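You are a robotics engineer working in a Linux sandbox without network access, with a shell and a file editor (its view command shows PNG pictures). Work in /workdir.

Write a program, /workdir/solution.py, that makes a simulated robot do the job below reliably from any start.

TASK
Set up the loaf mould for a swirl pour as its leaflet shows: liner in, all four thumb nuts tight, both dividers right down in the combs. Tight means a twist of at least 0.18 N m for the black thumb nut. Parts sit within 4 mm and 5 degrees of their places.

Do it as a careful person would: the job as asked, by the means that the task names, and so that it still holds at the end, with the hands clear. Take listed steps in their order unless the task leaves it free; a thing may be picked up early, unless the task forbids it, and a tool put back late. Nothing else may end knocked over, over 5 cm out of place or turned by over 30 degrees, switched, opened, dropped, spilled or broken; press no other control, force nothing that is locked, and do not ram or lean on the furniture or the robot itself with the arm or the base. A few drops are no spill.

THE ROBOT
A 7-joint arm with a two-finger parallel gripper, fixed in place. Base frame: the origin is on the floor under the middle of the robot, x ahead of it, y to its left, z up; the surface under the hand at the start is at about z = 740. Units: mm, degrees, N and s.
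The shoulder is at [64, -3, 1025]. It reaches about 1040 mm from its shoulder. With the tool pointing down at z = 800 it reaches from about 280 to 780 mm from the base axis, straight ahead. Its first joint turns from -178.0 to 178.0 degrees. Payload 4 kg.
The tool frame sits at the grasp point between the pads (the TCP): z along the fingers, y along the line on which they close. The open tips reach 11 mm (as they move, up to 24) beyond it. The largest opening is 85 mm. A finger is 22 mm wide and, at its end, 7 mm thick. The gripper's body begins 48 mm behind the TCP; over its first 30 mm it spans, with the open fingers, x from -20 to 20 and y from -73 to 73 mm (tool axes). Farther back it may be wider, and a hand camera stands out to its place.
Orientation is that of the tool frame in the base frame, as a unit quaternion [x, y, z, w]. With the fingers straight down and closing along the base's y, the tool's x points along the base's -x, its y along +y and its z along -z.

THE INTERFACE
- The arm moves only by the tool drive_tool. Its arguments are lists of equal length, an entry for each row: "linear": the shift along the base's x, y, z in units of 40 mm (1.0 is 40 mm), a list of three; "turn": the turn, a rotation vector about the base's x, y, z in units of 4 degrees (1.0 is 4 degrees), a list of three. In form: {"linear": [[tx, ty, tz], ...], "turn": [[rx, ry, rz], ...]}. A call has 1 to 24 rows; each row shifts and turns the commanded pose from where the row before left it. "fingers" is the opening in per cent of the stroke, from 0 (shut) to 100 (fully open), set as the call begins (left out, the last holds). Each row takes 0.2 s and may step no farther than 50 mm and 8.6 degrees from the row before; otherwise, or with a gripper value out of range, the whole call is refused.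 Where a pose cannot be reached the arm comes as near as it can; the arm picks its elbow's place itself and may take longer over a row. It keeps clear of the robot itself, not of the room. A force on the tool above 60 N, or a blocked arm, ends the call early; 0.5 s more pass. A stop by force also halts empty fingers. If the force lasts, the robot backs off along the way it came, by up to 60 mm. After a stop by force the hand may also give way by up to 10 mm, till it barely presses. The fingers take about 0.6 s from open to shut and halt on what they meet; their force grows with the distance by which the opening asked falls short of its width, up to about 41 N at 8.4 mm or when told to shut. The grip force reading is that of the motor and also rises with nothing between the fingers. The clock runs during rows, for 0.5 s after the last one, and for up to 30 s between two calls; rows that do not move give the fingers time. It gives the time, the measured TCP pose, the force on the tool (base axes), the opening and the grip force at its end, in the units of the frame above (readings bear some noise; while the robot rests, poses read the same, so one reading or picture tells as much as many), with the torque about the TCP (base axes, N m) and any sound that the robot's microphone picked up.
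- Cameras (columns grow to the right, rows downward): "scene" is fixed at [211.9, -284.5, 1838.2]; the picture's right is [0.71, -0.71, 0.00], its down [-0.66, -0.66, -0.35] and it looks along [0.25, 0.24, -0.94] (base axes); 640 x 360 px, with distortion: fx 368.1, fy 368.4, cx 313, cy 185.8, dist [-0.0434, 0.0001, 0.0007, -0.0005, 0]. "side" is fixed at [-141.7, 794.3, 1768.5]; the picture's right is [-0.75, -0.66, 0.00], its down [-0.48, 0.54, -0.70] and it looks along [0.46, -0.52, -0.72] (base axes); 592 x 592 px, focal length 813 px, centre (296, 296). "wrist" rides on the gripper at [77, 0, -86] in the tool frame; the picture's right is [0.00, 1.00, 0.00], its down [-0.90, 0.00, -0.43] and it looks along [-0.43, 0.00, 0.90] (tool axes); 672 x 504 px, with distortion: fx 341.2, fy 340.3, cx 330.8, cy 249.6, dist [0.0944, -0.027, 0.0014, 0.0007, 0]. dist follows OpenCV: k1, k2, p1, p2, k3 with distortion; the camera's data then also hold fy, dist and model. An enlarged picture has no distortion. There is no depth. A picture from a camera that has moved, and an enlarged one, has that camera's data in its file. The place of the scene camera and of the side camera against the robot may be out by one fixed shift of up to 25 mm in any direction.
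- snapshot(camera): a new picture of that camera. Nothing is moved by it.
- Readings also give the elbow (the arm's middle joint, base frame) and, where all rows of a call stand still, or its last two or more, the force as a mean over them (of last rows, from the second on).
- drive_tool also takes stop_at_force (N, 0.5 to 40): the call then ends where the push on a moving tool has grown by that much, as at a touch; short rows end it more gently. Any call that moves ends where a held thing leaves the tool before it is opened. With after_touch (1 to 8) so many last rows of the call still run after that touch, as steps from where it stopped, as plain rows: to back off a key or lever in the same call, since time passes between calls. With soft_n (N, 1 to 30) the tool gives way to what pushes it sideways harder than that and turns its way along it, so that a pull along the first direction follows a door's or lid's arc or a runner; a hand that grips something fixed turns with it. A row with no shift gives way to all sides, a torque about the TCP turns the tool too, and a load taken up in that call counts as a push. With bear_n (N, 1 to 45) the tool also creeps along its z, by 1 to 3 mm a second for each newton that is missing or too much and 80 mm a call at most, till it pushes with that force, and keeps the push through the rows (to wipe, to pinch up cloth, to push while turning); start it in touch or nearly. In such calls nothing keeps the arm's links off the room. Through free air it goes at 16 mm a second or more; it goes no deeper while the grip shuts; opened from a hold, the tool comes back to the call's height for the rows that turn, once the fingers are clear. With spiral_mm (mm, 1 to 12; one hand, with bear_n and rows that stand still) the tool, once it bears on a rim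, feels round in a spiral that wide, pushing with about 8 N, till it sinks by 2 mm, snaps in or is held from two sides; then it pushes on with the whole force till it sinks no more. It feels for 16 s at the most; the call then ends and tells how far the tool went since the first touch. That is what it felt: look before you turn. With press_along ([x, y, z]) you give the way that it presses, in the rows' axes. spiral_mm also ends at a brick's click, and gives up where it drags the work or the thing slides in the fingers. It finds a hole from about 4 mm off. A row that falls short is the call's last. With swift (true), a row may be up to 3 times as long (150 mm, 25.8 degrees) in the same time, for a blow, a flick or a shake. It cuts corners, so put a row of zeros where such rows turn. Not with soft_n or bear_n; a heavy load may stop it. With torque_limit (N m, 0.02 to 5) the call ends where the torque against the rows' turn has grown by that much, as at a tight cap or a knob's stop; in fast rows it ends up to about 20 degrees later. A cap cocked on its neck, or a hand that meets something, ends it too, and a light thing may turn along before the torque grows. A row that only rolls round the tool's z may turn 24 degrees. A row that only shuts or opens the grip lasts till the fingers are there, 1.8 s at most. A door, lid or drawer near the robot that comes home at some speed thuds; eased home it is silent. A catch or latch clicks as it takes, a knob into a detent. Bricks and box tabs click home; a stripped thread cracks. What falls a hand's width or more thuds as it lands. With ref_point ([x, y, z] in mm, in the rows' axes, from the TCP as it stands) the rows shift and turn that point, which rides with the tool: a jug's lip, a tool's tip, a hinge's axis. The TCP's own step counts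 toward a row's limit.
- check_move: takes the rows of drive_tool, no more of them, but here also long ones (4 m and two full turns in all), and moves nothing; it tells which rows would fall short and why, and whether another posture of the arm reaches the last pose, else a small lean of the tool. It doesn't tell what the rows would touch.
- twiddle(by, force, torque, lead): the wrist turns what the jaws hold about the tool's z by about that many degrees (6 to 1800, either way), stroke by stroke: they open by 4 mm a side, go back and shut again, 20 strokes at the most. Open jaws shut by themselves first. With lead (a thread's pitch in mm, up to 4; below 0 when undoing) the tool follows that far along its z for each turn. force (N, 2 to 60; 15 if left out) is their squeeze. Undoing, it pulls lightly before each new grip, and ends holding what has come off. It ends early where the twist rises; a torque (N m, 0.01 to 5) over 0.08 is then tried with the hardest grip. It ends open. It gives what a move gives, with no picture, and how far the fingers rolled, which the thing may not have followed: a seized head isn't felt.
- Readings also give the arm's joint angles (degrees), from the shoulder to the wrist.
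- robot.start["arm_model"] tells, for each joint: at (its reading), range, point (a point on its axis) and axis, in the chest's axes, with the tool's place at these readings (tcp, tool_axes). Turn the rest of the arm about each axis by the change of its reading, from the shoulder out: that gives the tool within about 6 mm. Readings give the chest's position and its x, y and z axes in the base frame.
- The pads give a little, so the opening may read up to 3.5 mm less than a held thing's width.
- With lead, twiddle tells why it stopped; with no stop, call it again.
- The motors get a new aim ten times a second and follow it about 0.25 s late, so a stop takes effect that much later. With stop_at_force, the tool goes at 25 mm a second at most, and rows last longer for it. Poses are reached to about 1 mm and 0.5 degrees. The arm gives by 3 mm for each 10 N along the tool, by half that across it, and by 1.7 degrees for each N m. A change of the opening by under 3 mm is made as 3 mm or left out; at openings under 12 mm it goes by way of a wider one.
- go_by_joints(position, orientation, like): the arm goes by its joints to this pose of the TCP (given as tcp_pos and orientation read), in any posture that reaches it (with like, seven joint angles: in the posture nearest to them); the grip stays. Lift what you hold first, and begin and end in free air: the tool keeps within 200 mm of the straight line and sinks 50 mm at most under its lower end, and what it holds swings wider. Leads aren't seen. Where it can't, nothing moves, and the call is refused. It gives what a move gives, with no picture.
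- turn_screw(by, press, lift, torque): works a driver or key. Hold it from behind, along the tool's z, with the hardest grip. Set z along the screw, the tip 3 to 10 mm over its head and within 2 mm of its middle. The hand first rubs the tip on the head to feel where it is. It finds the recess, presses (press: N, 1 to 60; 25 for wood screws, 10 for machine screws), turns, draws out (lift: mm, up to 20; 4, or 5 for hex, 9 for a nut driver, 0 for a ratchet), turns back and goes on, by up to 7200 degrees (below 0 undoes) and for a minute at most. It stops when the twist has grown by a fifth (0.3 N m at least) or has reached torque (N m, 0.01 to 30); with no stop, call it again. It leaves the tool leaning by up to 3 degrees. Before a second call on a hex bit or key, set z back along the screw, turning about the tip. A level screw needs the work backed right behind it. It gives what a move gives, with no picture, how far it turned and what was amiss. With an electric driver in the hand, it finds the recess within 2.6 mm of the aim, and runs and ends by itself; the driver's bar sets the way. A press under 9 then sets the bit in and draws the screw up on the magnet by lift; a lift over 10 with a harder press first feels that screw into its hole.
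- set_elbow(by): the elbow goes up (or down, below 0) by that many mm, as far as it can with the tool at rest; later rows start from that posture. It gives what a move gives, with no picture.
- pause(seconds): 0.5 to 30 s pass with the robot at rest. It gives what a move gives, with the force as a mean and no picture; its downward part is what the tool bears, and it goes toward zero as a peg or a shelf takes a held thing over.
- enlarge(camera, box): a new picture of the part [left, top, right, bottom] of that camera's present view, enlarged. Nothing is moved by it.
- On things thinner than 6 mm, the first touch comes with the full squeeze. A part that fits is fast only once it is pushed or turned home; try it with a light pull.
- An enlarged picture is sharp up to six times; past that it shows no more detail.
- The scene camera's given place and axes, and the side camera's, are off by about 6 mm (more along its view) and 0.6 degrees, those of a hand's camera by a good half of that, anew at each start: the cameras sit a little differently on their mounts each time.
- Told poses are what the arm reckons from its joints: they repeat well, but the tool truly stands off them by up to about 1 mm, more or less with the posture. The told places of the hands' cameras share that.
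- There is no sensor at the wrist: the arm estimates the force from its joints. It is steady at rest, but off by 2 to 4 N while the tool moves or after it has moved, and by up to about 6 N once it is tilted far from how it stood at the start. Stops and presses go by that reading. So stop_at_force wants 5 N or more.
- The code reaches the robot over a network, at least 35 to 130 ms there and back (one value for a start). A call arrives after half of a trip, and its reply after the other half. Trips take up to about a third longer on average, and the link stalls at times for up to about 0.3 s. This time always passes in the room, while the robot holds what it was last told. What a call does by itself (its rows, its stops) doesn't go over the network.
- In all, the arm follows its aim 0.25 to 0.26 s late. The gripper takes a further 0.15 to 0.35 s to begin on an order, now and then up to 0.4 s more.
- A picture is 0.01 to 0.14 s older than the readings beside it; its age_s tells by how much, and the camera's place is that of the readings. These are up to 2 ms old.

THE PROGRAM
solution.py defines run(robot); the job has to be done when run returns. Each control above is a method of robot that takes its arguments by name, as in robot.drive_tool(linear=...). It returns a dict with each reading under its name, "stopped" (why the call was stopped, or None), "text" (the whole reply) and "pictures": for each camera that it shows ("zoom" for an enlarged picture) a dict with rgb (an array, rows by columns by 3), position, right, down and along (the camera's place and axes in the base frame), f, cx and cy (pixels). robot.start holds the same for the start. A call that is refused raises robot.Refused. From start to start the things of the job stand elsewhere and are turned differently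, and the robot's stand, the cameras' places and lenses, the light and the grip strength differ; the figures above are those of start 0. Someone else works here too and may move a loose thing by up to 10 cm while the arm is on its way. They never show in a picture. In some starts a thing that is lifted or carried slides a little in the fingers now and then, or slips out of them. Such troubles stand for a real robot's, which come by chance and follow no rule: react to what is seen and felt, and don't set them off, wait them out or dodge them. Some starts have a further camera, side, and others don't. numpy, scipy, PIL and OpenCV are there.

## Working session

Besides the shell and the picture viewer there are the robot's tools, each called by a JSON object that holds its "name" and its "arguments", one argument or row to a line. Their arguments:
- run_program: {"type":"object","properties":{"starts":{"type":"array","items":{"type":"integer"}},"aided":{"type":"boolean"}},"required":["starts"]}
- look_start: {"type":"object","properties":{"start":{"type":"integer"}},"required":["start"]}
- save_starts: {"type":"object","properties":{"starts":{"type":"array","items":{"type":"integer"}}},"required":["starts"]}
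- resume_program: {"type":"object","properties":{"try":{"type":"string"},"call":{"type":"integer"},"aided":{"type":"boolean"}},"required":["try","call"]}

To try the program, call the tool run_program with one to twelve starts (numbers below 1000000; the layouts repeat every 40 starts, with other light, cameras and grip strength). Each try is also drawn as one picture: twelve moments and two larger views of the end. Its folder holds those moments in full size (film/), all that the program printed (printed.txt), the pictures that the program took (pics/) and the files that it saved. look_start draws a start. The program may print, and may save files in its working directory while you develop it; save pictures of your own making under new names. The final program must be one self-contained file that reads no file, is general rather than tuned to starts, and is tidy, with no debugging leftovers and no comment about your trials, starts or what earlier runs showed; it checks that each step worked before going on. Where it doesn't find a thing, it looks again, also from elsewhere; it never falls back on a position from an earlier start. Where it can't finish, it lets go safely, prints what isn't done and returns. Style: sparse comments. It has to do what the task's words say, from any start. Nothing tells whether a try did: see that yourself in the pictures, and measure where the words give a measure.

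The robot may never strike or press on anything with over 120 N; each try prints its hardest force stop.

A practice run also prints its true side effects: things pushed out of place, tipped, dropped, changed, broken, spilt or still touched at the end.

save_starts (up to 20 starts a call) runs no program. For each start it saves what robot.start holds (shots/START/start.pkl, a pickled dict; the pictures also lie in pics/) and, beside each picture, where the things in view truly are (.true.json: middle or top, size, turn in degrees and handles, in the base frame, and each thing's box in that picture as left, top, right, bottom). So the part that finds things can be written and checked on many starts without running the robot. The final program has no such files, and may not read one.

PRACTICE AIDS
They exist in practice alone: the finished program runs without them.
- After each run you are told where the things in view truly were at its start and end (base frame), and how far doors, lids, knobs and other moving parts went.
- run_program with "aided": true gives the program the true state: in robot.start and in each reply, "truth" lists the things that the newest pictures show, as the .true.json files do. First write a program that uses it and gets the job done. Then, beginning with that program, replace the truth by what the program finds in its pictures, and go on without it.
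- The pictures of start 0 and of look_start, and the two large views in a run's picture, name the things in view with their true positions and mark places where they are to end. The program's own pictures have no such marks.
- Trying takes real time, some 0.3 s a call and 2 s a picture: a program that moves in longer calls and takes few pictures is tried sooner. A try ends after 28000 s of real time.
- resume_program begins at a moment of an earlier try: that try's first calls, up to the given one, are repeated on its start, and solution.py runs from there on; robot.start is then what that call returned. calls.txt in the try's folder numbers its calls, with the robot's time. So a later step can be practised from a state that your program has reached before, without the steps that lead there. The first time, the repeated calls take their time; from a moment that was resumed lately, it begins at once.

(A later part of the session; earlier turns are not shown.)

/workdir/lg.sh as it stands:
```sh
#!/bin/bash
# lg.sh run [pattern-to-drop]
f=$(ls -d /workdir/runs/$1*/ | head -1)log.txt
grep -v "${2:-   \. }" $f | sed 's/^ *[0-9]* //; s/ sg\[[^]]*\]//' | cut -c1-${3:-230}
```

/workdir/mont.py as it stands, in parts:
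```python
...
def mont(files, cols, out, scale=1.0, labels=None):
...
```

```bash
cd /workdir && ./lg.sh 028_start3 NOTHING 260 | awk '/hover divider/{f++} f>=2' | grep -v "drive.*fingers" | head -42
```

```text
#297 hover divider [508.82 210.32 850.95 y175.51 t0.07] sh0.98/0.99/58
#299    . drive 1 [  0.21   0.31 -25.29] {'stop_at_force': 10} t 442.9 p 553.6 206.8 858.8 F 0.8 -0.5 1.8 M 0.12 0.3 0.16 g 15.6 0.1 j 23 41 0 83 0 57 -27
#301    . drive 3 [ 0.  0. 30.] {} t 446.1 p 553.6 205.9 888.8 F 0.7 -0.2 -1.2 M 0.01 0.25 -0.02 g 2.7 21.2 j 23 39 0 81 0 61 -27
#301 SAVE held8 301
#302    . drive 16 [-117.44 -370.76  107.67] {} t 449.8 p 435.5 -165.0 997.0 F -0.2 1.1 -1.3 M -0.19 0.06 0.01 g 2.7 21.2 j -3 17 28 97 -8 68 -66
#304 size divider grip [-42.45  -0.22  -9.04][  0.01   0.04 179.94] 0.87/0.83/30 TRUTH [1.8 0.3 0.1] tilt 0/0.2 yaw -98.0
#304   mould [-0.68 -0.02 -0.12][0.03 0.14 0.01] 0.75/349
#305    . drive 1 [11.25  0.84 -0.09] {} t 452.9 p 447.2 -163.9 997.6 F 0.2 -0.3 -1.4 M 0.0 0.16 0.09 g 2.7 20.4 j -3 19 28 95 -10 69 -65
#306    . drive 15 [ -0.59  -0.24 -56.02] {'stop_at_force': 8} t 456.6 p 447.3 -163.6 950.1 F 0.0 0.3 0.5 M 0.1 0.13 -0.17 g 2.7 20.8 j -4 22 27 100 -12 61 -64 stopped in row 15: the force on the tool changed by as much 
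#306 ledge -1.2064703596465733
#307    . drive 1 [-0.68 -0.6   5.99] {} t 457.4 p 446.1 -163.3 955.8 F 0.4 0.2 -1.0 M 0.02 0.34 0.05 g 2.7 21.5 j -3 21 27 100 -11 61 -64
#308    . drive 1 [-9.37  0.58  0.3 ] {'stop_at_force': 12} t 458.4 p 437.4 -163.6 956.5 F 1.5 0.1 -0.8 M -0.09 0.39 0.0 g 2.7 21.1 j -4 20 27 101 -11 61 -63
#310 size divider grip [-40.77  -0.26  -7.82][   0.61   -0.1  -179.99] 0.97/0.93/32 TRUTH [ 4.4  0.2 -1.3] tilt 1/0.4 yaw -98.0
#310   mould [-0.63 -0.04  0.12][-0.01  0.03 -0.02] 0.84/308
#310 REL [-1.83 -0.55 86.49][-0.02 -0.42  0.13]
#311    . drive 2 [-1.14 -3.32  3.62] {} t 460.8 p 436.6 -166.7 960.0 F 1.0 1.2 -1.7 M -0.17 0.36 0.28 g 2.7 21.3 j -8 21 26 100 -15 64 -58
#312    . drive 21 [  0.52   4.46 -29.79] {'stop_at_force': 12} t 465.6 p 436.0 -166.5 932.7 F -1.8 -6.8 5.8 M 0.06 0.26 0.05 g 3.1 21.0 j -4 22 27 104 -12 57 -62
#313    . drive 17 [  1.17   4.95 -64.49] {'stop_at_force': 8} t 467.3 p 436.2 -170.1 921.9 F 0.0 -0.3 -0.7 M -0.06 0.29 0.01 g 2.7 21.0 j -4 23 27 105 -12 55 -62 stopped in row 5: the force on the tool changed by as much a
#313 height 51.29983070643391
#314    . drive 2 [ 1.07  8.55 73.31] {} t 468.3 p 436.9 -161.4 995.4 F 0.5 -0.1 -1.6 M 0.0 0.24 0.03 g 2.7 21.8 j -2 18 28 97 -9 68 -66
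#316 size divider grip [-40.75  -0.26  -7.75][   0.61   -0.14 -179.95] 0.88/0.77/32 TRUTH [7.8 0.5 6.3] tilt 8/0.2 yaw -99.0
#316   mould [ 2.75  0.48 -0.2 ][-0.11 -0.03 -0.04] 0.75/347
#317    . drive 1 [ 9.47  1.06 -0.1 ] {} t 471.0 p 446.5 -160.4 995.4 F -0.8 -1.0 -1.0 M 0.14 0.1 0.15 g 2.7 21.7 j -2 19 28 95 -10 68 -65
#318    . drive 14 [  0.04   0.06 -55.03] {'stop_at_force': 8} t 474.4 p 446.9 -160.2 940.4 F 0.3 0.0 0.7 M 0.05 0.26 0.05 g 2.7 21.0 j -4 22 27 102 -12 59 -63
#318 ledge -9.7741846753012
#319    . drive 1 [-0.38 -0.14 15.97] {} t 475.2 p 446.0 -160.3 956.6 F 0.4 -0.3 -2.0 M 0.14 0.25 0.01 g 2.7 21.2 j -3 21 28 100 -11 61 -65
#320    . drive 1 [-9.37  1.45 -0.24] {'stop_at_force': 12} t 476.2 p 437.2 -159.2 956.3 F 1.4 0.6 -0.9 M -0.11 0.22 -0.07 g 2.7 20.5 j -3 20 28 102 -11 61 -64
#322 size divider grip [-38.46  -0.21  -7.73][   0.61   -0.13 -179.97] 0.88/0.78/33 TRUTH [10.8  0.5  6.2] tilt 8/0.2 yaw -98.0
#322   mould [-1.49 -0.02  0.17][ 0.02  0.03 -0.18] 0.82/304
#322 REL [-1.33 -0.38 86.03][ 0.02 -0.2   0.33]
#323    . drive 2 [-1.2  -3.85  4.11] {} t 478.9 p 435.6 -163.4 961.2 F -0.3 0.6 -0.4 M -0.1 0.06 -0.01 g 2.7 21.4 j -8 20 27 100 -15 64 -58
#324    . drive 22 [  1.22   4.83 -31.  ] {'stop_at_force': 12} t 483.8 p 437.6 -157.6 929.8 F 0.6 -0.1 0.3 M -0.03 0.27 0.05 g 2.7 20.5 j -3 22 27 104 -12 57 -63
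#325    . drive 16 [ -0.63  -0.3  -61.6 ] {'stop_at_force': 8} t 486.9 p 437.4 -158.6 890.5 F 0.2 -0.4 1.7 M 0.28 0.16 0.1 g 2.7 21.2 j -5 26 26 108 -15 50 -60 stopped in row 12: the force on the tool changed by as much 
#325 height 20.538386630952374
#326    . drive 3 [ -0.53   0.74 104.7 ] {} t 488.2 p 436.5 -157.5 995.7 F 0.3 0.1 -1.7 M -0.12 0.15 0.1 g 2.7 21.3 j -1 17 29 98 -9 67 -67
#328 size divider grip [-38.45  -0.27  -7.72][ -0.61   0.1  179.92] 0.85/0.77/33 TRUTH [16.9  0.2 20.7] tilt 23/0.6 yaw -99.0
#328   mould [ 0.47 -0.21 -0.03][-0.01 -0.02  0.11] 0.79/349
#329    . drive 1 [10.3  -1.31 -0.4 ] {} t 491.0 p 447.3 -158.6 994.5 F -0.8 1.7 -1.2 M -0.37 0.08 0.11 g 2.7 21.4 j -2 19 28 96 -10 68 -65
#330    . drive 14 [ -0.45  -0.51 -54.28] {'stop_at_force': 8} t 494.4 p 447.1 -158.9 939.8 F -0.5 0.0 0.8 M 0.19 0.06 0.13 g 2.7 21.4 j -3 22 28 102 -12 59 -64
#330 ledge -10.35831310322456
#331    . drive 1 [-0.26 -0.21 16.42] {} t 495.2 p 446.8 -158.9 956.5 F 0.3 -0.4 -2.1 M 0.12 0.37 0.13 g 2.7 21.3 j -2 21 28 100 -11 62 -64
#332    . drive 1 [-9.85  1.29 -0.29] {'stop_at_force': 12} t 496.1 p 437.1 -158.0 956.0 F 0.5 0.0 -1.8 M -0.07 0.42 0.04 g 2.7 20.6 j -2 20 28 102 -11 61 -64
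```

```bash
cd /workdir && cat mont.py | head -20; ls runs/028_start25 | grep -E "^h2[78]|^h29"; cat src/c_vision.py
```

```text
import sys, cv2, numpy as np
def mont(files, cols, out, scale=1.0, labels=None):
    ims=[cv2.imread(f) if isinstance(f,str) else f for f in files]
    h=max(i.shape[0] for i in ims); w=max(i.shape[1] for i in ims)
    rows=(len(ims)+cols-1)//cols
    M=np.zeros((rows*h,cols*w,3),np.uint8)
    for k,i in enumerate(ims):
        i=i.copy()
        if labels: cv2.putText(i,str(labels[k]),(5,20),0,0.6,(0,255,0),2)
        M[k//cols*h:k//cols*h+i.shape[0],k%cols*w:k%cols*w+i.shape[1]]=i
    if scale!=1: M=cv2.resize(M,None,fx=scale,fy=scale,interpolation=cv2.INTER_AREA if scale<1 else cv2.INTER_CUBIC)
    cv2.imwrite(out,M)
if __name__=='__main__':
    mont(sys.argv[4:],int(sys.argv[2]),sys.argv[1],float(sys.argv[3]),[f.split('/')[-1][:-4] for f in sys.argv[4:]])
h280_0.jpg
h286_0.jpg
h292_0.jpg
h298_0.jpg

# ---------------------------------------------------------------- seeing

MOUNT = shift(76.85, 0, -86.35) @ ry(-25.51) @ rz(90)
ROUNDING = 0.5


def told_pose(picture):
    T = frame(picture['position'])
    axes = np.c_[picture['right'], picture['down'], picture['along']]
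    T[:3, :3] = Rotation.from_matrix(axes).as_matrix()
    return T


def hidden(points, eye, solids):
    """Which points lie behind any of the solids (pose, boxes, margin) as seen from the eye."""
    out = np.zeros(len(points), bool)
    for T, boxes, margin in solids:
        origin = apply(inv(T), eye)
        ray = (apply(inv(T), points) - origin)[:, None]
        ray = np.where(abs(ray) < 1e-9, 1e-9, ray)
        a, b = (boxes[:, 0] - margin - origin) / ray, (boxes[:, 1] + margin - origin) / ray
        enter, leave = np.minimum(a, b).max(2), np.maximum(a, b).min(2)
        out |= ((enter < leave) & (enter < 1) & (leave > 0)).any(1)
    return out


class View:
    """A picture of the hand camera; `mend` is the camera's true pose against its told one."""

    def __init__(self, picture, gap, mend):
        self.rgb = np.asarray(picture['rgb'])
        self.told = told_pose(picture)
        self.hand = self.told @ inv(MOUNT)
        self.cam = self.told @ mend
        self.f = np.array([picture['f'], picture.get('fy', picture['f'])])
        self.centre = np.array([picture['cx'], picture['cy']]) - 0.5
        self.dist = np.asarray(picture.get('dist', np.zeros(5)), float)
        self.gap = gap

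    def colours(self, pixels):
        flat = pixels.reshape(len(pixels), -1, 2).astype(np.float32)
        rgb = cv2.remap(self.rgb.astype(np.float32), flat, None, cv2.INTER_LINEAR, borderMode=cv2.BORDER_REPLICATE)
        return rgb.reshape(*pixels.shape[:-1], 3)

    def project(self, points, cam=None):
        q = apply(inv(self.cam if cam is None else cam), points)
        z = np.maximum(q[..., 2], 1e-3)
        x, y = q[..., 0] / z, q[..., 1] / z
        k1, k2, p1, p2, k3 = self.dist
        r2 = np.minimum(x * x + y * y, 2)
        g = 1 + r2 * (k1 + r2 * (k2 + r2 * k3))
        return np.stack([x * g + 2 * p1 * x * y + p2 * (r2 + 2 * x * x),
                         y * g + p1 * (r2 + 2 * y * y) + 2 * p2 * x * y], -1) * self.f + self.centre

    def inside(self, pixels, border):
        return ((pixels >= border) & (pixels <= np.array(self.rgb.shape[1::-1]) - 1 - border)).all(-1)

    def hand_mask(self, margin=1.5):
        mask = np.zeros(self.rgb.shape[:2], np.uint8)
        for lo, hi in hand_boxes(self.gap):
            steps = np.linspace(lo - margin, hi + margin, 5).T
            points = apply(self.hand, np.stack(np.meshgrid(*steps), -1).reshape(-1, 3))
            ahead = apply(inv(self.cam), points)[:, 2] > 10
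            if ahead.sum() > 2:
                cv2.fillConvexPoly(mask, cv2.convexHull(self.project(points[ahead]).astype(np.int32)), 1)
        return mask

    def thrown_on(self, grid, margin):
        """The colours at a grid of points, and where neither the hand nor the picture's rim is within the margin."""
        pixel = self.project(grid).astype(np.float32)
        free = cv2.remap(1 - self.hand_mask(), pixel, None, cv2.INTER_NEAREST)
        return self.colours(pixel), cv2.erode(free, np.ones((margin, margin)))

    def outline(self, shape, T, solids):
        """Which of the shape's points show, their pixels, and the way their edges run there."""
        points, eye = apply(T, shape.points), self.cam[:3, 3]
        pixel = self.project(points)
        tangent = unit(self.project(apply(T, shape.points + 0.3 * shape.along)) - pixel)
        seen = self.inside(pixel, 4) & shape.facing(apply(inv(T), eye))
        seen[seen] = ~hidden(points[seen], eye, solids + [(T, shape.boxes, -0.3 - shape.bevel)])
        return seen, pixel, tangent

    def edges(self, shape, T, width, solids):
        """Seeks the shape's outline within `width` px of where T puts it."""
        seen, pixel, tangent = self.outline(shape, T, solids + [(self.hand, hand_boxes(self.gap), 1.5)])
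        normal = tangent[:, ::-1] * (1, -1)
        per_mm = ((self.project(apply(T, shape.points + 0.3 * shape.out)) - pixel) * normal).sum(1) / 0.3
        normal *= (np.where(per_mm < 0, -1, 1) * np.hypot(1, ROUNDING * per_mm))[:, None]
        steps = np.arange(-width - 2.5, width + 2.6, 0.25)
        grid = (pixel[:, None, None] + steps[:, None, None] * normal[:, None, None]
                + np.arange(-1.5, 2)[:, None] * tangent[:, None, None])
        profile = self.colours(grid).mean(2) @ shape.mixes.T
        fall = (-4 * gaussian_filter1d(profile, 2.5, axis=1, order=1)).max(2)
        peak = (fall >= np.roll(fall, 1, 1)) & (fall > np.roll(fall, -1, 1)) & (abs(steps) <= width) & (fall > 5)
        worth = np.where(peak, np.sqrt(np.clip(fall, 0, 40)) * np.exp(-0.5 * (steps / width) ** 2), 0)
        best, row = np.clip(worth.argmax(1), 1, len(steps) - 2), np.arange(len(pixel))
        a, b, c = (fall[row, best + k] for k in (-1, 0, 1))
        offset = steps[best] + 0.125 * (a - c) / np.minimum(a - 2 * b + c, -1e-6)
        return seen, seen & peak.any(1), pixel + normal * offset[:, None], unit(normal) / norm(normal)[:, None]


def solve(misfit, x, mean, sigma, scale):
    """Robust Gauss-Newton steps on pixel misfits under a Gaussian prior."""
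    for _ in range(4):
        r = misfit(x)
        J = np.stack([(misfit(x + 0.01 * e) - r) / 0.01 for e in np.eye(len(x))], 1)
        weight = 1 / (1 + (r / scale) ** 2) ** 2 / max(scale, 0.5) ** 2
        H = J.T @ (J * weight[:, None]) + np.diag(1 / sigma ** 2)
        x = x - np.linalg.solve(H, J.T @ (weight * r) + (x - mean) / sigma ** 2)
    return x, np.sqrt(np.diag(np.linalg.inv(H)))


class Fit:
    """Pose T of a rigid group of (shape, relative pose), fitted to its edges in some views."""

    def __init__(self, group, T, views, sigma, solids=(), widths=(6, 3, 2, 1.5)):
        sigma, x = np.array(sigma, float), np.zeros(6)
        for width in widths:
            now, self.marks, seen, met = T @ frame(x[:3], x[3:]), [], [], []
            for i, (shape, rel) in enumerate(group):
                others = list(solids) + [(now @ r, s.boxes, -0.2) for k, (s, r) in enumerate(group) if k != i]
                for view in views:
                    visible, found, pixel, normal = view.edges(shape, now @ rel, width, others)
                    self.marks.append((view, apply(rel, shape.points[found]), pixel[found], normal[found]))
                    seen += list(shape.edge[visible] + 100 * i)
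                    met += list(shape.edge[found] + 100 * i)

            def misfit(x):
                pose = T @ frame(x[:3], x[3:])
                return np.concatenate([((view.project(apply(pose, points)) - pixel) * normal).sum(1)
                                       for view, points, pixel, normal in self.marks])

            x, self.sigma = solve(misfit, x, np.zeros(6), sigma, width / 2.5)
        self.T = T @ frame(x[:3], x[3:])
        hit = np.array(met, int)[abs(misfit(x)) < 0.8]
        self.seen, self.share = len(seen), len(hit) / max(len(seen), 1)
        self.by_edge = np.mean([np.mean(hit == e) * len(hit) / seen.count(e) for e in set(seen)]) if len(hit) else 0.0


def level_grid(z, centre, radius, cell):
    steps = np.arange(-radius, radius, cell)
    return np.stack(np.meshgrid(centre[0] + steps, centre[1] + steps, [z]), -1)[:, :, 0]


def flat_slopes(views, mix, grid):
    """Edge directions of the views, thrown onto a level grid and averaged."""
    total, count = np.zeros(grid.shape[:2] + (2,), np.float32), np.zeros(grid.shape[:2], np.float32)
    for view in views:
        rgb, valid = view.thrown_on(grid, 5)
        slope = np.stack(np.gradient(cv2.GaussianBlur(rgb @ mix, (0, 0), 0.9))[::-1], -1)
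        total += slope / (norm(slope) + 8)[..., None] * valid[..., None]
        count += valid
    return total / np.maximum(count, 1)[..., None]


def dark_spots(views, centre, radius):
    """Places on the table where at least two views show a dark spot of a nut's size, the clearest first."""
    grid = level_grid(TABLE_Z + 17, centre, radius, 2)
    least, count = np.full(grid.shape[:2], 9.0), np.zeros(grid.shape[:2])
    for view in views:
        rgb, valid = view.thrown_on(grid, 17)
        light = np.log(cv2.GaussianBlur(rgb.max(2), (0, 0), 2) + 10)
        around = np.sort([np.roll(light, np.rint(step).astype(int), (0, 1)) for step in ring(12.5)], 0)[1]
        least = np.where(valid, np.minimum(least, around - cv2.GaussianBlur(light, (0, 0), 2)), least)
        count += valid
    least = cv2.GaussianBlur(np.where((count > 1) & (norm(grid[..., :2] - centre) < radius - 26), least, 0), (0, 0), 1.5)
    peaks = (least == cv2.dilate(least, np.ones((15, 15)))) & (least > 0.25)
    DBG[:] = [least, np.sort(-least[peaks])]
    return list(grid[peaks][np.argsort(-least[peaks])])


def search(shape, views, z, centre, radius, yaws, count=4, cell=1.5):
    """The best few level poses of the shape with its top at z, as (score, pose)."""
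    half = int(norm(shape.points).max() / cell) + 2
    grid = level_grid(z, centre, radius + half * cell, cell)
    slopes = flat_slopes(views, shape.mixes[0], grid)
    size = len(slopes) - 2 * half
    along_x, along_y = slopes[..., 0].copy(), slopes[..., 1].copy()
    best, best_yaw = np.full((size, size), -1.0), np.zeros((size, size))
    for yaw in yaws:
        cells = np.rint(apply(rz(yaw), shape.points)[:, :2] / cell).astype(int) + half
        outward = apply(rz(yaw), shape.out)
        score = np.zeros((size, size), np.float32)
        for edge in range(shape.edge[-1] + 1):
            members = np.flatnonzero(shape.edge == edge)
            across = cv2.addWeighted(along_x, -outward[members[0], 0], along_y, -outward[members[0], 1], 0)
            for i, j in cells[members]:
                score += across[j:j + size, i:i + size]
        best_yaw[score > best] = yaw
        best = np.maximum(best, score)
    found = []
    for _ in range(count):
        j, i = np.unravel_index(best.argmax(), best.shape)
        pose = frame(grid[j + half, i + half]) @ rz(best_yaw[j, i])
        found.append((best[j, i] / len(shape.points), pose))
        local = apply(inv(pose), grid[half:half + size, half:half + size])
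        best[(abs(local[..., 0]) < shape.size[0] * 0.6) & (abs(local[..., 1]) < max(shape.size[1] * 0.6, 12))] = -1
    return found


def edge_windows(view, point, reach):
    """Sharp edges round a point in eight directions, as a window for each pixel: every second one within `reach`."""
    half = int(norm(view.project(point + 22 * view.cam[:3, 0]) - view.project(point))) + 2 * reach
    corner = np.rint(view.project(point)) - half
    patch = view.colours(corner + np.stack(np.meshgrid(*[np.arange(2 * half)] * 2), -1))
    down, right = np.gradient(cv2.GaussianBlur(patch, (0, 0), 0.9), axis=(0, 1))
    full = np.hypot(norm(down), norm(right)) + 1e-3
    sharp = np.maximum(full - cv2.GaussianBlur(full, (0, 0), 2.5), 0)
    maps = [(norm(down * np.cos(a) - right * np.sin(a)) / full) ** 6 * sharp / (sharp + 3)
            for a in np.arange(8) * np.pi / 8]
    maps = np.array([cv2.GaussianBlur(cv2.dilate(m, np.ones((3, 3))), (0, 0), 1.2) for m in maps])
    return sliding_window_view(maps, (2 * reach + 1,) * 2, (1, 2))[..., ::2, ::2], corner + reach


def search_nut(views, point, spread):
    """The fit of a nut that lies any way up with its middle within `spread` of the point."""
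    shifts = np.stack(np.meshgrid(*[np.arange(-s, s + 0.1, 0.7) for s in spread]), -1).reshape(-1, 3)
    tables = []
    for view in views:
        moves = np.rint((view.project(point + shifts) - view.project(point)) / 2).astype(int)
        reach = abs(moves).max()
        tables.append((view, moves + reach, *edge_windows(view, point, 2 * reach)))
    found = []
    for tilt in np.arange(0, 181, 10):
        for yaw in np.linspace(0, 360, 1 + int(44 * np.sin(np.radians(tilt))), endpoint=False):
            T = frame(point) @ rz(yaw) @ ry(tilt) @ shift(0, 0, 6)
            score = np.zeros(len(shifts))
            for view, moves, windows, corner in tables:
                seen, pixel, tangent = view.outline(NUT, T, [])
                i, j = np.rint(pixel[seen] - corner).astype(int).T
                way = np.rint(np.arctan2(*tangent[seen].T[::-1]) * 8 / np.pi).astype(int) % 8
                score += (windows[way, j, i].sum(0) - 0.2 * len(way))[moves[:, 1], moves[:, 0]]
            found.append((score.max(), frame(shifts[score.argmax()]) @ T))
    best = []
    for _, T in sorted(found, key=lambda f: -f[0]):
        if len(best) < 4 and all(T[:3, 2] @ other[:3, 2] < 0.9 for other in best):
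            best.append(T)
    fits = [Fit([(NUT, SAME)], T @ rz(spin), views, (1.5, 1.5, 1.5, 5, 5, 8), widths=(5, 3, 2, 2))
            for T in best for spin in (0, 10, 20)]
    DBG[:] = fits
    return max(fits, key=lambda fit: fit.seen * (fit.share - 0.5))
DBG = []


def calibrate(views, base):
    """The camera's mounting error and the base's pose, from views of the bare base."""
    x = np.zeros(12)
    sigma = np.array([20, 20, 20, 0.1, 0.1, 5, 4, 4, 5, 0.5, 0.5, 0.5])
    for width in (14, 8, 4, 2, 1.5):
        marks, seen = [], 0
        for view in views:
            view.cam = view.told @ frame(x[6:9], x[9:])
            visible, found, pixel, normal = view.edges(BASE, base @ frame(x[:3], x[3:6]), width, [])
            marks.append((view, BASE.points[found], pixel[found], normal[found]))
            seen += visible.sum()

        def misfit(x):
            pose, mend = base @ frame(x[:3], x[3:6]), frame(x[6:9], x[9:])
            return np.concatenate([((view.project(apply(pose, points), view.told @ mend) - pixel) * normal).sum(1)
                                   for view, points, pixel, normal in marks])

        x, _ = solve(misfit, x, np.zeros(12), sigma, width / 2.5)
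    return frame(x[6:9], x[9:]), base @ frame(x[:3], x[3:6]), (abs(misfit(x)) < 0.8).sum() / max(seen, 1)
```

```bash
cd /workdir && python3 -c "
import cv2,mont
ims=[cv2.imread('runs/028_start25/'+f)[:, 400:950] for f in ('h280_0.jpg','h286_0.jpg')]+[cv2.imread('runs/028_start3/h310_0.jpg')[:,400:950]]
mont.mont(ims,3,'v/a.png')"
```

```text
(no output)
```

View /workdir/v/a.png

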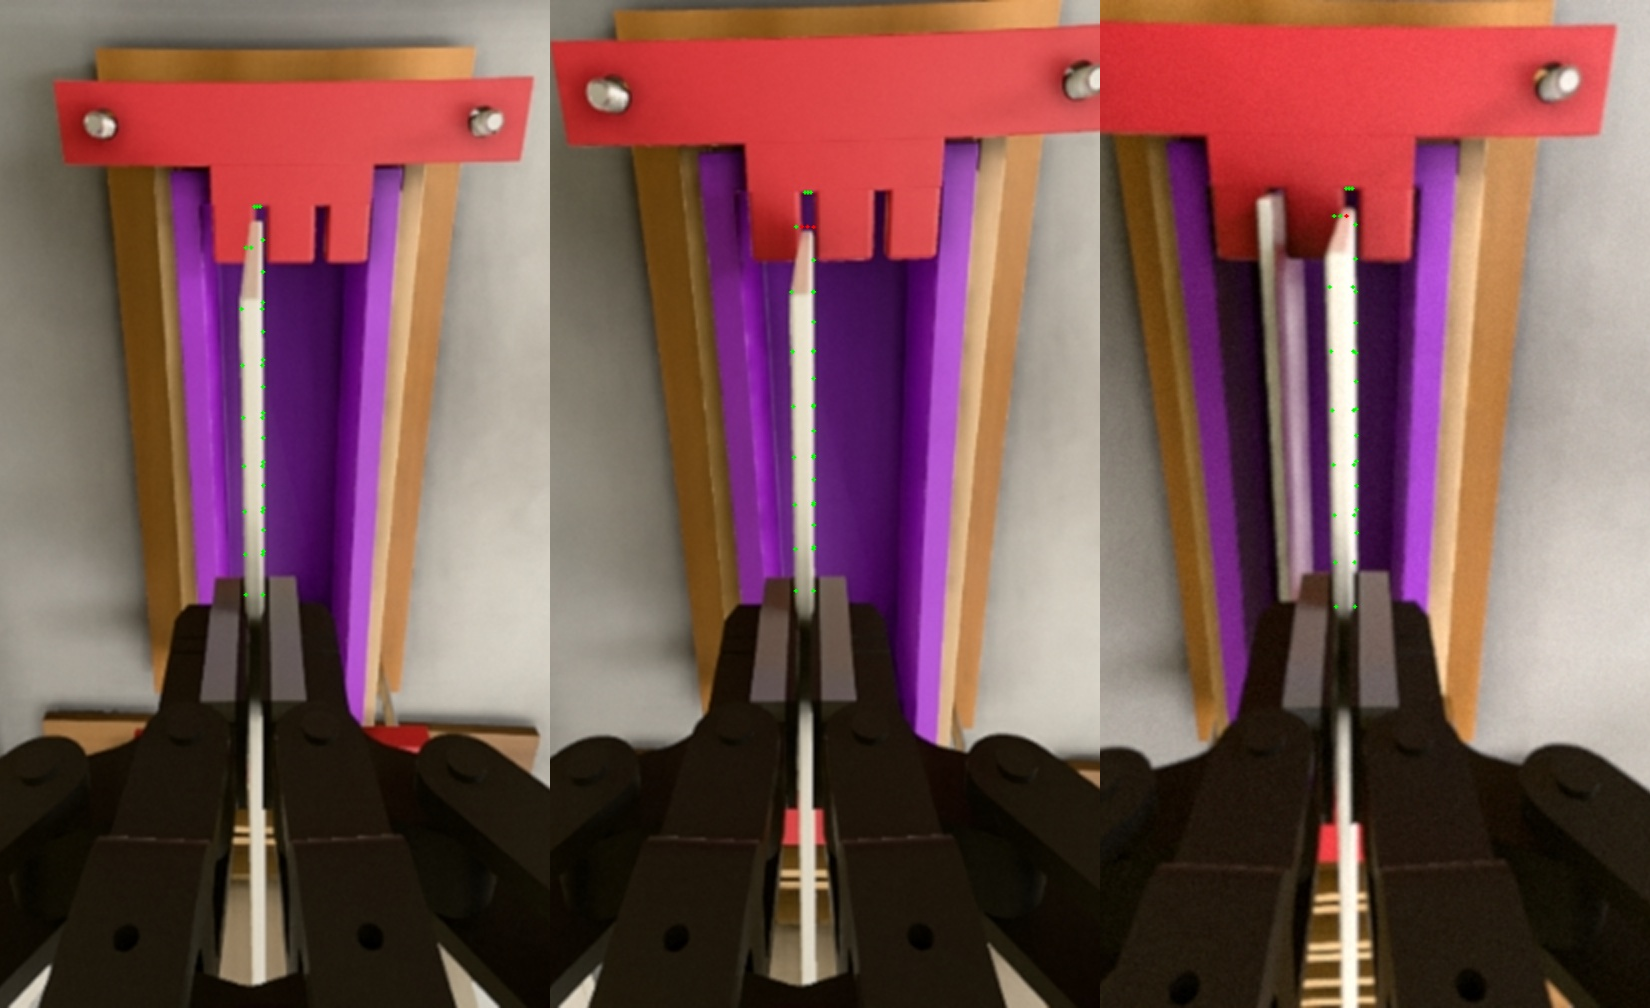

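```bash
cd /workdir && for s in 47 50 53; do echo == $s; grep -B3 -A1 SLIPPED runs/028_start$s/log.txt | sed 's/^ *[0-9]* //' | cut -c1-250; done; for r in runs/027_start*; do grep -H -B1 SLIPPED $r/log.txt | cut -c1-230; done; ls runs/028_start47/film
```

```text
== 47
#148    . drive 3 [ 0.  0. 30.] {} t 226.2 p 640.1 255.1 854.3 F 0.8 1.0 -1.2 M -0.22 0.22 0.1 g 12.0 31.1 j 24 54 0 57 0 70 -25
#148 SAVE held3 148
#149    . drive 8 [-109.15 -114.89   95.44] {} t 227.8 p 578.3 191.4 953.2 F 2.1 0.7 0.2 M -0.26 0.26 0.18 g 0.0 25.0 j 20 37 -1 72 0 71 -21 heard: thud stopped in row 6: the held thing left the tool; the commande
#149 SLIPPED short wall
#151    . drive 1 [0.   0.   6.81] {} t 231.1 p 578.6 191.5 960.7 F 1.7 0.6 -0.6 M -0.31 0.2 0.09 g 0.0 25.7 j 20 36 -1 71 0 72 -21
== 50
#79    . drive 3 [ 0.  0. 30.] {} t 123.5 p 585.1 398.0 863.4 F -1.1 0.4 -1.9 M 0.06 -0.15 -0.13 g 11.9 41.8 j 36 57 -2 47 2 75 -40
#79 SAVE held1 79
#80    . drive 17 [-124.72 -465.03   94.98] {} t 124.9 p 569.8 345.0 963.6 F -0.6 0.6 -0.9 M 0.03 0.03 -0.03 g 0.0 33.4 j 34 46 0 53 0 81 -46 heard: thud stopped in row 5: the held thing left the tool; the commande
#80 SLIPPED long wall
#82    . go_by 0  {} t 129.2 p 559.6 290.6 1090.1 F -0.6 0.5 0.3 M -0.02 0.09 -0.12 g 0.0 34.4 j 38 24 2 73 13 66 -40
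== 53
#147 REL [ 0.07  0.03 74.99][ 0.19 -0.27 -0.17]
#148    . drive 1 [ 0.05  0.02 -1.99] {} t 223.0 p 422.3 43.5 907.1 F -1.6 0.0 0.0 M 0.02 -0.23 0.09 g 12.0 45.2 j 7 18 1 114 -1 48 -5
#149    . drive 19 [ -0.42  -0.18 -75.29] {'stop_at_force': 8} t 225.5 p 421.8 43.4 865.6 F -1.0 1.0 -0.1 M -0.04 -0.08 0.22 g 0.0 35.8 j 7 22 1 117 -1 40 -5 stopped in row 11: the held thing left the tool; the command
#149 SLIPPED short wall
#151    . drive 3 [ 0.    0.   94.61] {} t 229.3 p 421.5 43.4 960.1 F -1.5 0.1 -0.1 M -0.05 -0.17 0.06 g 0.0 36.2 j 7 13 1 109 0 58 -5
runs/027_start25/log.txt-   72 #49    . drive 16 [  -1.2  -326.75   90.31] {} t 75.8 p 551.7 189.7 962.3 F -1.9 -0.2 1.4 M 0.07 -0.19 -0.04 g 0.0 19.1 j 18 34 -5 76 3 70 -8 heard: thud stopped in row 6: the held thing left the too
runs/027_start25/log.txt:   72 #49 SLIPPED long wall
runs/027_start45/log.txt-  126 #72    . drive 16 [ -37.7  -450.73   91.05] {} t 118.6 p 567.5 257.6 962.9 F -0.4 1.2 -0.4 M -0.21 0.24 0.06 g 0.0 30.1 j 27 39 0 66 0 75 -30 stopped in row 4: the held thing left the tool; the comma
runs/027_start45/log.txt:  126 #72 SLIPPED long wall
--
runs/027_start45/log.txt- 1358 #448    . go_by 0  {} t 1019.9 p 633.8 -471.7 962.9 F 1.3 2.1 -1.0 M -0.41 0.07 -0.17 g 0.0 32.5 j -40 56 0 34 0 75 -2 heard: thud stopped: the held thing left the tool; the commanded pose is
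runs/027_start45/log.txt: 1358 #448 SLIPPED nut
runs/027_start47/log.txt-  316 #178    . drive 8 [-109.35 -114.06   90.96] {} t 266.5 p 620.3 235.3 954.2 F 2.4 0.6 -0.4 M -0.28 0.28 0.22 g 0.0 23.2 j 22 45 -2 56 1 79 -25 stopped in row 4: the held thing left the tool; the comma
runs/027_start47/log.txt:  316 #178 SLIPPED short wall
00_0s.png
01_21s.png
02_38s.png
03_58s.png
04_73s.png
05_92s.png
06_110s.png
07_139s.png
08_155s.png
09_191s.png
10_214s.png
11_237s.png
```

```bash
cd /workdir && ./lg.sh 028_start50 "   \. " 200 | awk '/SLIPPED/{f=1} f' | grep -v cand | head -40
```

```text
#80 SLIPPED long wall
#91 hover long wall [541.08 399.13 828.23 y-1.66 t0.14] sh0.93/0.86/46
#95 SAVE held1 95
#98 size long wall grip [-44.75  -0.    -6.7 ][-0.    0.   -0.22] 0.86/0.89/36 TRUTH [-0.1 -0.5  2.3] tilt 0/0.2 yaw -86.0
#98   mould [ 0.25  0.08 -0.06][-0.    0.03 -0.03] 0.70/150
#101 ledge -2.4140763591245786
#105 size long wall grip [-44.86   0.07  -4.29][-0.  0.  0.] 0.86/0.88/37 TRUTH [-0.1 -0.9  0.5] tilt 0/0.4 yaw -85.0
#105   mould [ 0.32  0.03 -0.09][-0.01 -0.01 -0.03] 0.76/75
#105 REL [ 0.06 -0.42 13.19][-0.   -0.44  0.48]
#107 height 0.051369604269822844
#115   mould [-0.27  0.16  0.04][-0.    0.03  0.09] 0.77/299
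#115 placed long wall [ 0.61 -0.02  0.56][ 0.26 -0.12  0.06] [457.23 -22.59 829.44 y-85.81 t0.30] sh0.88/0.87/134 TRUTH [-0.7 -0.4 -0.9] tilt 0/0.3 yaw -86.0
#115 SAVE done2 115
#126 hover short wall [467.43 208.66 819.90 y177.88 t0.10] sh0.95/0.97/42
#130 SAVE held2 130
#133 size short wall grip [ 6.76 -0.02 -8.85][  0.   0. 180.] 0.87/0.87/30 TRUTH [ 7.3 -0.3 -7. ] tilt 1/0.1 yaw -86.0
#133   mould [-0.11 -0.04  0.33][-0.06 -0.04 -0.03] 0.81/212
#136 size short wall grip [ 6.85 -0.03 -8.95][  -0.01    0.   -179.99] 0.80/0.80/30 TRUTH [ 6.6 -0.7 -6.4] tilt 1/0.1 yaw -86.0
#136   mould [-0.05  0.09 -0.04][-0.    0.   -0.02] 0.82/180
#136 REL [-0.11 -0.02 74.71][ 0.03  0.03 -0.11]
#138 height 73.49740052137588
#139 height spiral 69.78386541442683
#140 height spiral 66.99630569960999
#141 height spiral 63.93646965165715
#142 height spiral 61.347302331525526
#143 height push 53.436558768235585
#151   mould [-0.43  0.03 -0.4 ][ 0.06 -0.02 -0.11] 0.34/417
#151   mould [-0.43  0.03 -0.4 ][ 0.06 -0.02 -0.11] 0.34/417
#162 hover short wall [597.38 203.74 819.91 y178.34 t0.04] sh0.86/0.90/42
#166 SAVE held2 166
#169 size short wall grip [ 3.08 -0.06 -6.64][  0.    -0.   179.97] 0.82/0.83/28 TRUTH [ 1.8 -1.2 -1.5] tilt 4/0.3 yaw -86.0
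#169   mould [-0.47 -0.11 -0.42][ 0.05  0.   -0.13] 0.40/218
#169   mould [-0.47 -0.11 -0.42][ 0.05  0.   -0.13] 0.39/218
#175   mould [0.5  0.17 0.03][-0.   -0.01 -0.  ] 0.19/628
#175   mould [0.49 0.16 0.02][-0.   -0.01  0.  ] 0.19/628
#175   mould [ 0.36 -1.85 -0.09][-0.01 -0.   -0.32] 0.19/475
#175   mould [ 0.15 -3.57 -0.01][0.02 0.   0.44] 0.19/479
#187   mould [0.35 0.82 0.26][0.05 0.   0.35] 0.23/1217
#187   mould [0.49 2.07 0.06][-0.03  0.   -0.08] 0.28/1215
#187   mould [-0.44  1.36 -0.07][-0.   0.  -0.1] 0.13/777
```

```bash
cd /workdir && python3 -c "
import cv2,mont
ims=[cv2.imread('runs/028_start50/'+f)[:, 450:900] for f in ('h133_0.jpg','h136_0.jpg','h169_0.jpg','h105_0.jpg')]
mont.mont(ims,4,'v/a.png')"; grep -h "size short\|size long\|size divider" runs/028_*/log.txt | sed 's/^ *[0-9]* //' | awk '{print}' | sed 's/\]\[.*\] 0\./] 0./' | grep -v "TRUTH \[ *-\?0\.[0-9]* " | cut -c1-120 | head -60
```

```text
#51 size long wall grip [-47.19  -0.24  -4.11] 0.95/0.75/38 TRUTH [ 2.5  1.1 -3.8] tilt 5/0.1 yaw 91.0
#121 size short wall grip [-0.03 -0.32 -3.96] 0.93/0.93/30 TRUTH [ 1.2 -1.1  1.6] tilt 0/0.3 yaw -89.0
#124 size short wall grip [ 0.46 -0.42 -3.54] 0.90/0.89/30 TRUTH [ 1.8 -0.9  1.5] tilt 0/0.3 yaw -89.0
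#280 size divider grip [-39.15  -0.38 -11.57] 0.97/0.93/33 TRUTH [5.2 0.2 1.3] tilt 2/0.1 yaw -89.0
#286 size divider grip [-36.23  -0.47  -8.68] 0.91/0.85/33 TRUTH [10.1  0.2  0.7] tilt 1/0.6 yaw -90.0
#292 size divider grip [-35.38  -0.53  -8.74] 0.91/0.85/33 TRUTH [21.9 -0.1 23.3] tilt 24/0.5 yaw -90.0
#298 size divider grip [-33.47  -0.57  -8.73] 0.85/0.81/34 TRUTH [24.1  0.1 24.1] tilt 24/0.4 yaw -90.0
#305 size divider grip [-32.11  -0.62  -8.78] 0.83/0.79/36 TRUTH [25.2 -0.5 23.6] tilt 24/0.4 yaw -90.0
#311 size divider grip [-31.17  -0.64  -8.78] 0.81/0.77/36 TRUTH [26.   0.2 24.2] tilt 24/0.5 yaw -90.0
#317 size divider grip [-29.98  -0.68  -8.81] 0.86/0.87/36 TRUTH [27.2 -0.2 24. ] tilt 24/0.5 yaw -90.0
#323 size divider grip [-28.31  -0.7   -8.8 ] 0.94/0.96/36 TRUTH [28.9 -0.1 24. ] tilt 25/0.1 yaw -90.0
#329 size divider grip [-27.29  -0.73  -8.82] 0.82/0.85/33 TRUTH [31.3 -0.5 26.9] tilt 27/0.2 yaw -90.0
#335 size divider grip [-26.92  -0.72  -8.82] 0.88/0.92/33 TRUTH [31.3  0.2 27.3] tilt 27/0.4 yaw -90.0
#341 size divider grip [-27.02  -0.76  -8.86] 0.85/0.87/33 TRUTH [31.4  0.2 28.4] tilt 28/0.5 yaw -90.0
#347 size divider grip [-27.12  -0.74  -8.86] 0.91/0.93/33 TRUTH [30.9 -0.3 27.7] tilt 28/0.1 yaw -90.0
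#353 size divider grip [-27.26  -0.77  -8.89] 0.85/0.87/33 TRUTH [31.1 -0.4 27.9] tilt 28/0.4 yaw -90.0
#359 size divider grip [-26.76  -0.78  -8.89] 0.91/0.92/33 TRUTH [31.8 -0.3 28.4] tilt 28/0.3 yaw -90.0
#82 size long wall grip [-46.72  -0.06  -4.14] 0.92/0.90/37 TRUTH [ 1.6 -0.5 -0.9] tilt 0/0.1 yaw -89.0
#89 size long wall grip [-42.15   0.    -4.6 ] 0.89/0.77/35 TRUTH [-2.8 -0.7  0.2] tilt 0/0.1 yaw -89.0
#119 size long wall grip [-45.82   0.04  -5.07] 0.89/0.83/37 TRUTH [ 1.6 -0.6 -0.8] tilt 0/0.2 yaw -89.0
#147 size short wall grip [-0.69  0.13 -3.65] 0.87/0.88/30 TRUTH [-1.2 -0.   0.6] tilt 1/0.2 yaw -89.0
#304 size divider grip [-41.88  -0.16  -9.03] 0.80/0.77/30 TRUTH [ 2.3  0.6 -1.6] tilt 0/0.1 yaw -89.0
#304 size divider grip [-42.45  -0.22  -9.04] 0.87/0.83/30 TRUTH [1.8 0.3 0.1] tilt 0/0.2 yaw -98.0
#310 size divider grip [-40.77  -0.26  -7.82] 0.97/0.93/32 TRUTH [ 4.4  0.2 -1.3] tilt 1/0.4 yaw -98.0
#316 size divider grip [-40.75  -0.26  -7.75] 0.88/0.77/32 TRUTH [7.8 0.5 6.3] tilt 8/0.2 yaw -99.0
#322 size divider grip [-38.46  -0.21  -7.73] 0.88/0.78/33 TRUTH [10.8  0.5  6.2] tilt 8/0.2 yaw -98.0
#328 size divider grip [-38.45  -0.27  -7.72] 0.85/0.77/33 TRUTH [16.9  0.2 20.7] tilt 23/0.6 yaw -99.0
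#334 size divider grip [-37.82  -0.26  -7.72] 0.85/0.77/33 TRUTH [17.6 -0.  20.7] tilt 23/0.1 yaw -99.0
#340 size divider grip [-36.47  -0.26  -7.69] 0.85/0.77/33 TRUTH [19.5  0.1 20.7] tilt 23/0.2 yaw -99.0
#346 size divider grip [-35.47  -0.25  -7.68] 0.94/0.97/33 TRUTH [20.   0.1 21.2] tilt 23/0.3 yaw -99.0
#352 size divider grip [-35.08  -0.27  -7.66] 0.94/0.97/33 TRUTH [20.7  0.5 21.4] tilt 23/0.4 yaw -98.0
#358 size divider grip [-34.45  -0.28  -7.65] 0.94/0.96/31 TRUTH [21.4  0.5 21.2] tilt 24/0.0 yaw -99.0
#364 size divider grip [-34.63  -0.28  -7.62] 0.85/0.86/33 TRUTH [20.7  0.1 21.5] tilt 24/0.4 yaw -98.0
#370 size divider grip [-34.34  -0.29  -7.62] 0.90/0.93/30 TRUTH [21.2 -0.  21.8] tilt 24/0.2 yaw -98.0
#376 size divider grip [-34.5   -0.28  -7.59] 0.88/0.91/33 TRUTH [21.2 -0.3 21.7] tilt 24/0.5 yaw -98.0
#382 size divider grip [-34.28  -0.27  -7.59] 0.90/0.93/30 TRUTH [21.5 -0.1 21.3] tilt 24/0.4 yaw -99.0
#50 size long wall grip [-44.57   0.15  -4.09] 0.86/0.74/37 TRUTH [ 2.6  0.4 -4. ] tilt 3/0.4 yaw 89.0
#57 size long wall grip [-44.26   0.17  -6.44] 0.89/0.81/37 TRUTH [ 1.3 -0.5  0.7] tilt 0/0.2 yaw 89.0
#85 size long wall grip [-45.22   0.17  -6.41] 0.90/0.85/39 TRUTH [-1.2 -0.1  2.1] tilt 0/0.3 yaw -90.0
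#120 size short wall grip [-0.53  0.03 -4.48] 0.82/0.82/28 TRUTH [1.4 0.1 1.4] tilt 0/0.3 yaw -91.0
#123 size short wall grip [-0.48  0.26 -4.45] 0.75/0.75/28 TRUTH [1.9 0.5 1.1] tilt 1/0.2 yaw -91.0
#47 size long wall grip [-45.34   0.04  -4.63] 0.97/0.96/36 TRUTH [1.  0.7 0.1] tilt 0/0.3 yaw 94.0
#133 size short wall grip [ 6.76 -0.02 -8.85] 0.87/0.87/30 TRUTH [ 7.3 -0.3 -7. ] tilt 1/0.1 yaw -86.0
#136 size short wall grip [ 6.85 -0.03 -8.95] 0.80/0.80/30 TRUTH [ 6.6 -0.7 -6.4] tilt 1/0.1 yaw -86.0
#169 size short wall grip [ 3.08 -0.06 -6.64] 0.82/0.83/28 TRUTH [ 1.8 -1.2 -1.5] tilt 4/0.3 yaw -86.0
#78 size long wall grip [-44.79   0.02  -4.44] 0.87/0.84/39 TRUTH [ 1.1  0.4 -0.1] tilt 1/0.5 yaw -90.0
#85 size long wall grip [-44.7    0.02  -4.68] 0.95/0.92/39 TRUTH [1.4 0.2 0.8] tilt 0/0.2 yaw -90.0
#144 size short wall grip [-0.47 -0.05 -4.35] 0.66/0.64/29 TRUTH [-1.6  0.5  0.7] tilt 1/0.4 yaw -90.0
#147 size short wall grip [-0.51 -0.11 -4.34] 0.68/0.68/28 TRUTH [-1.8  0.5  0.2] tilt 0/0.3 yaw -90.0
```

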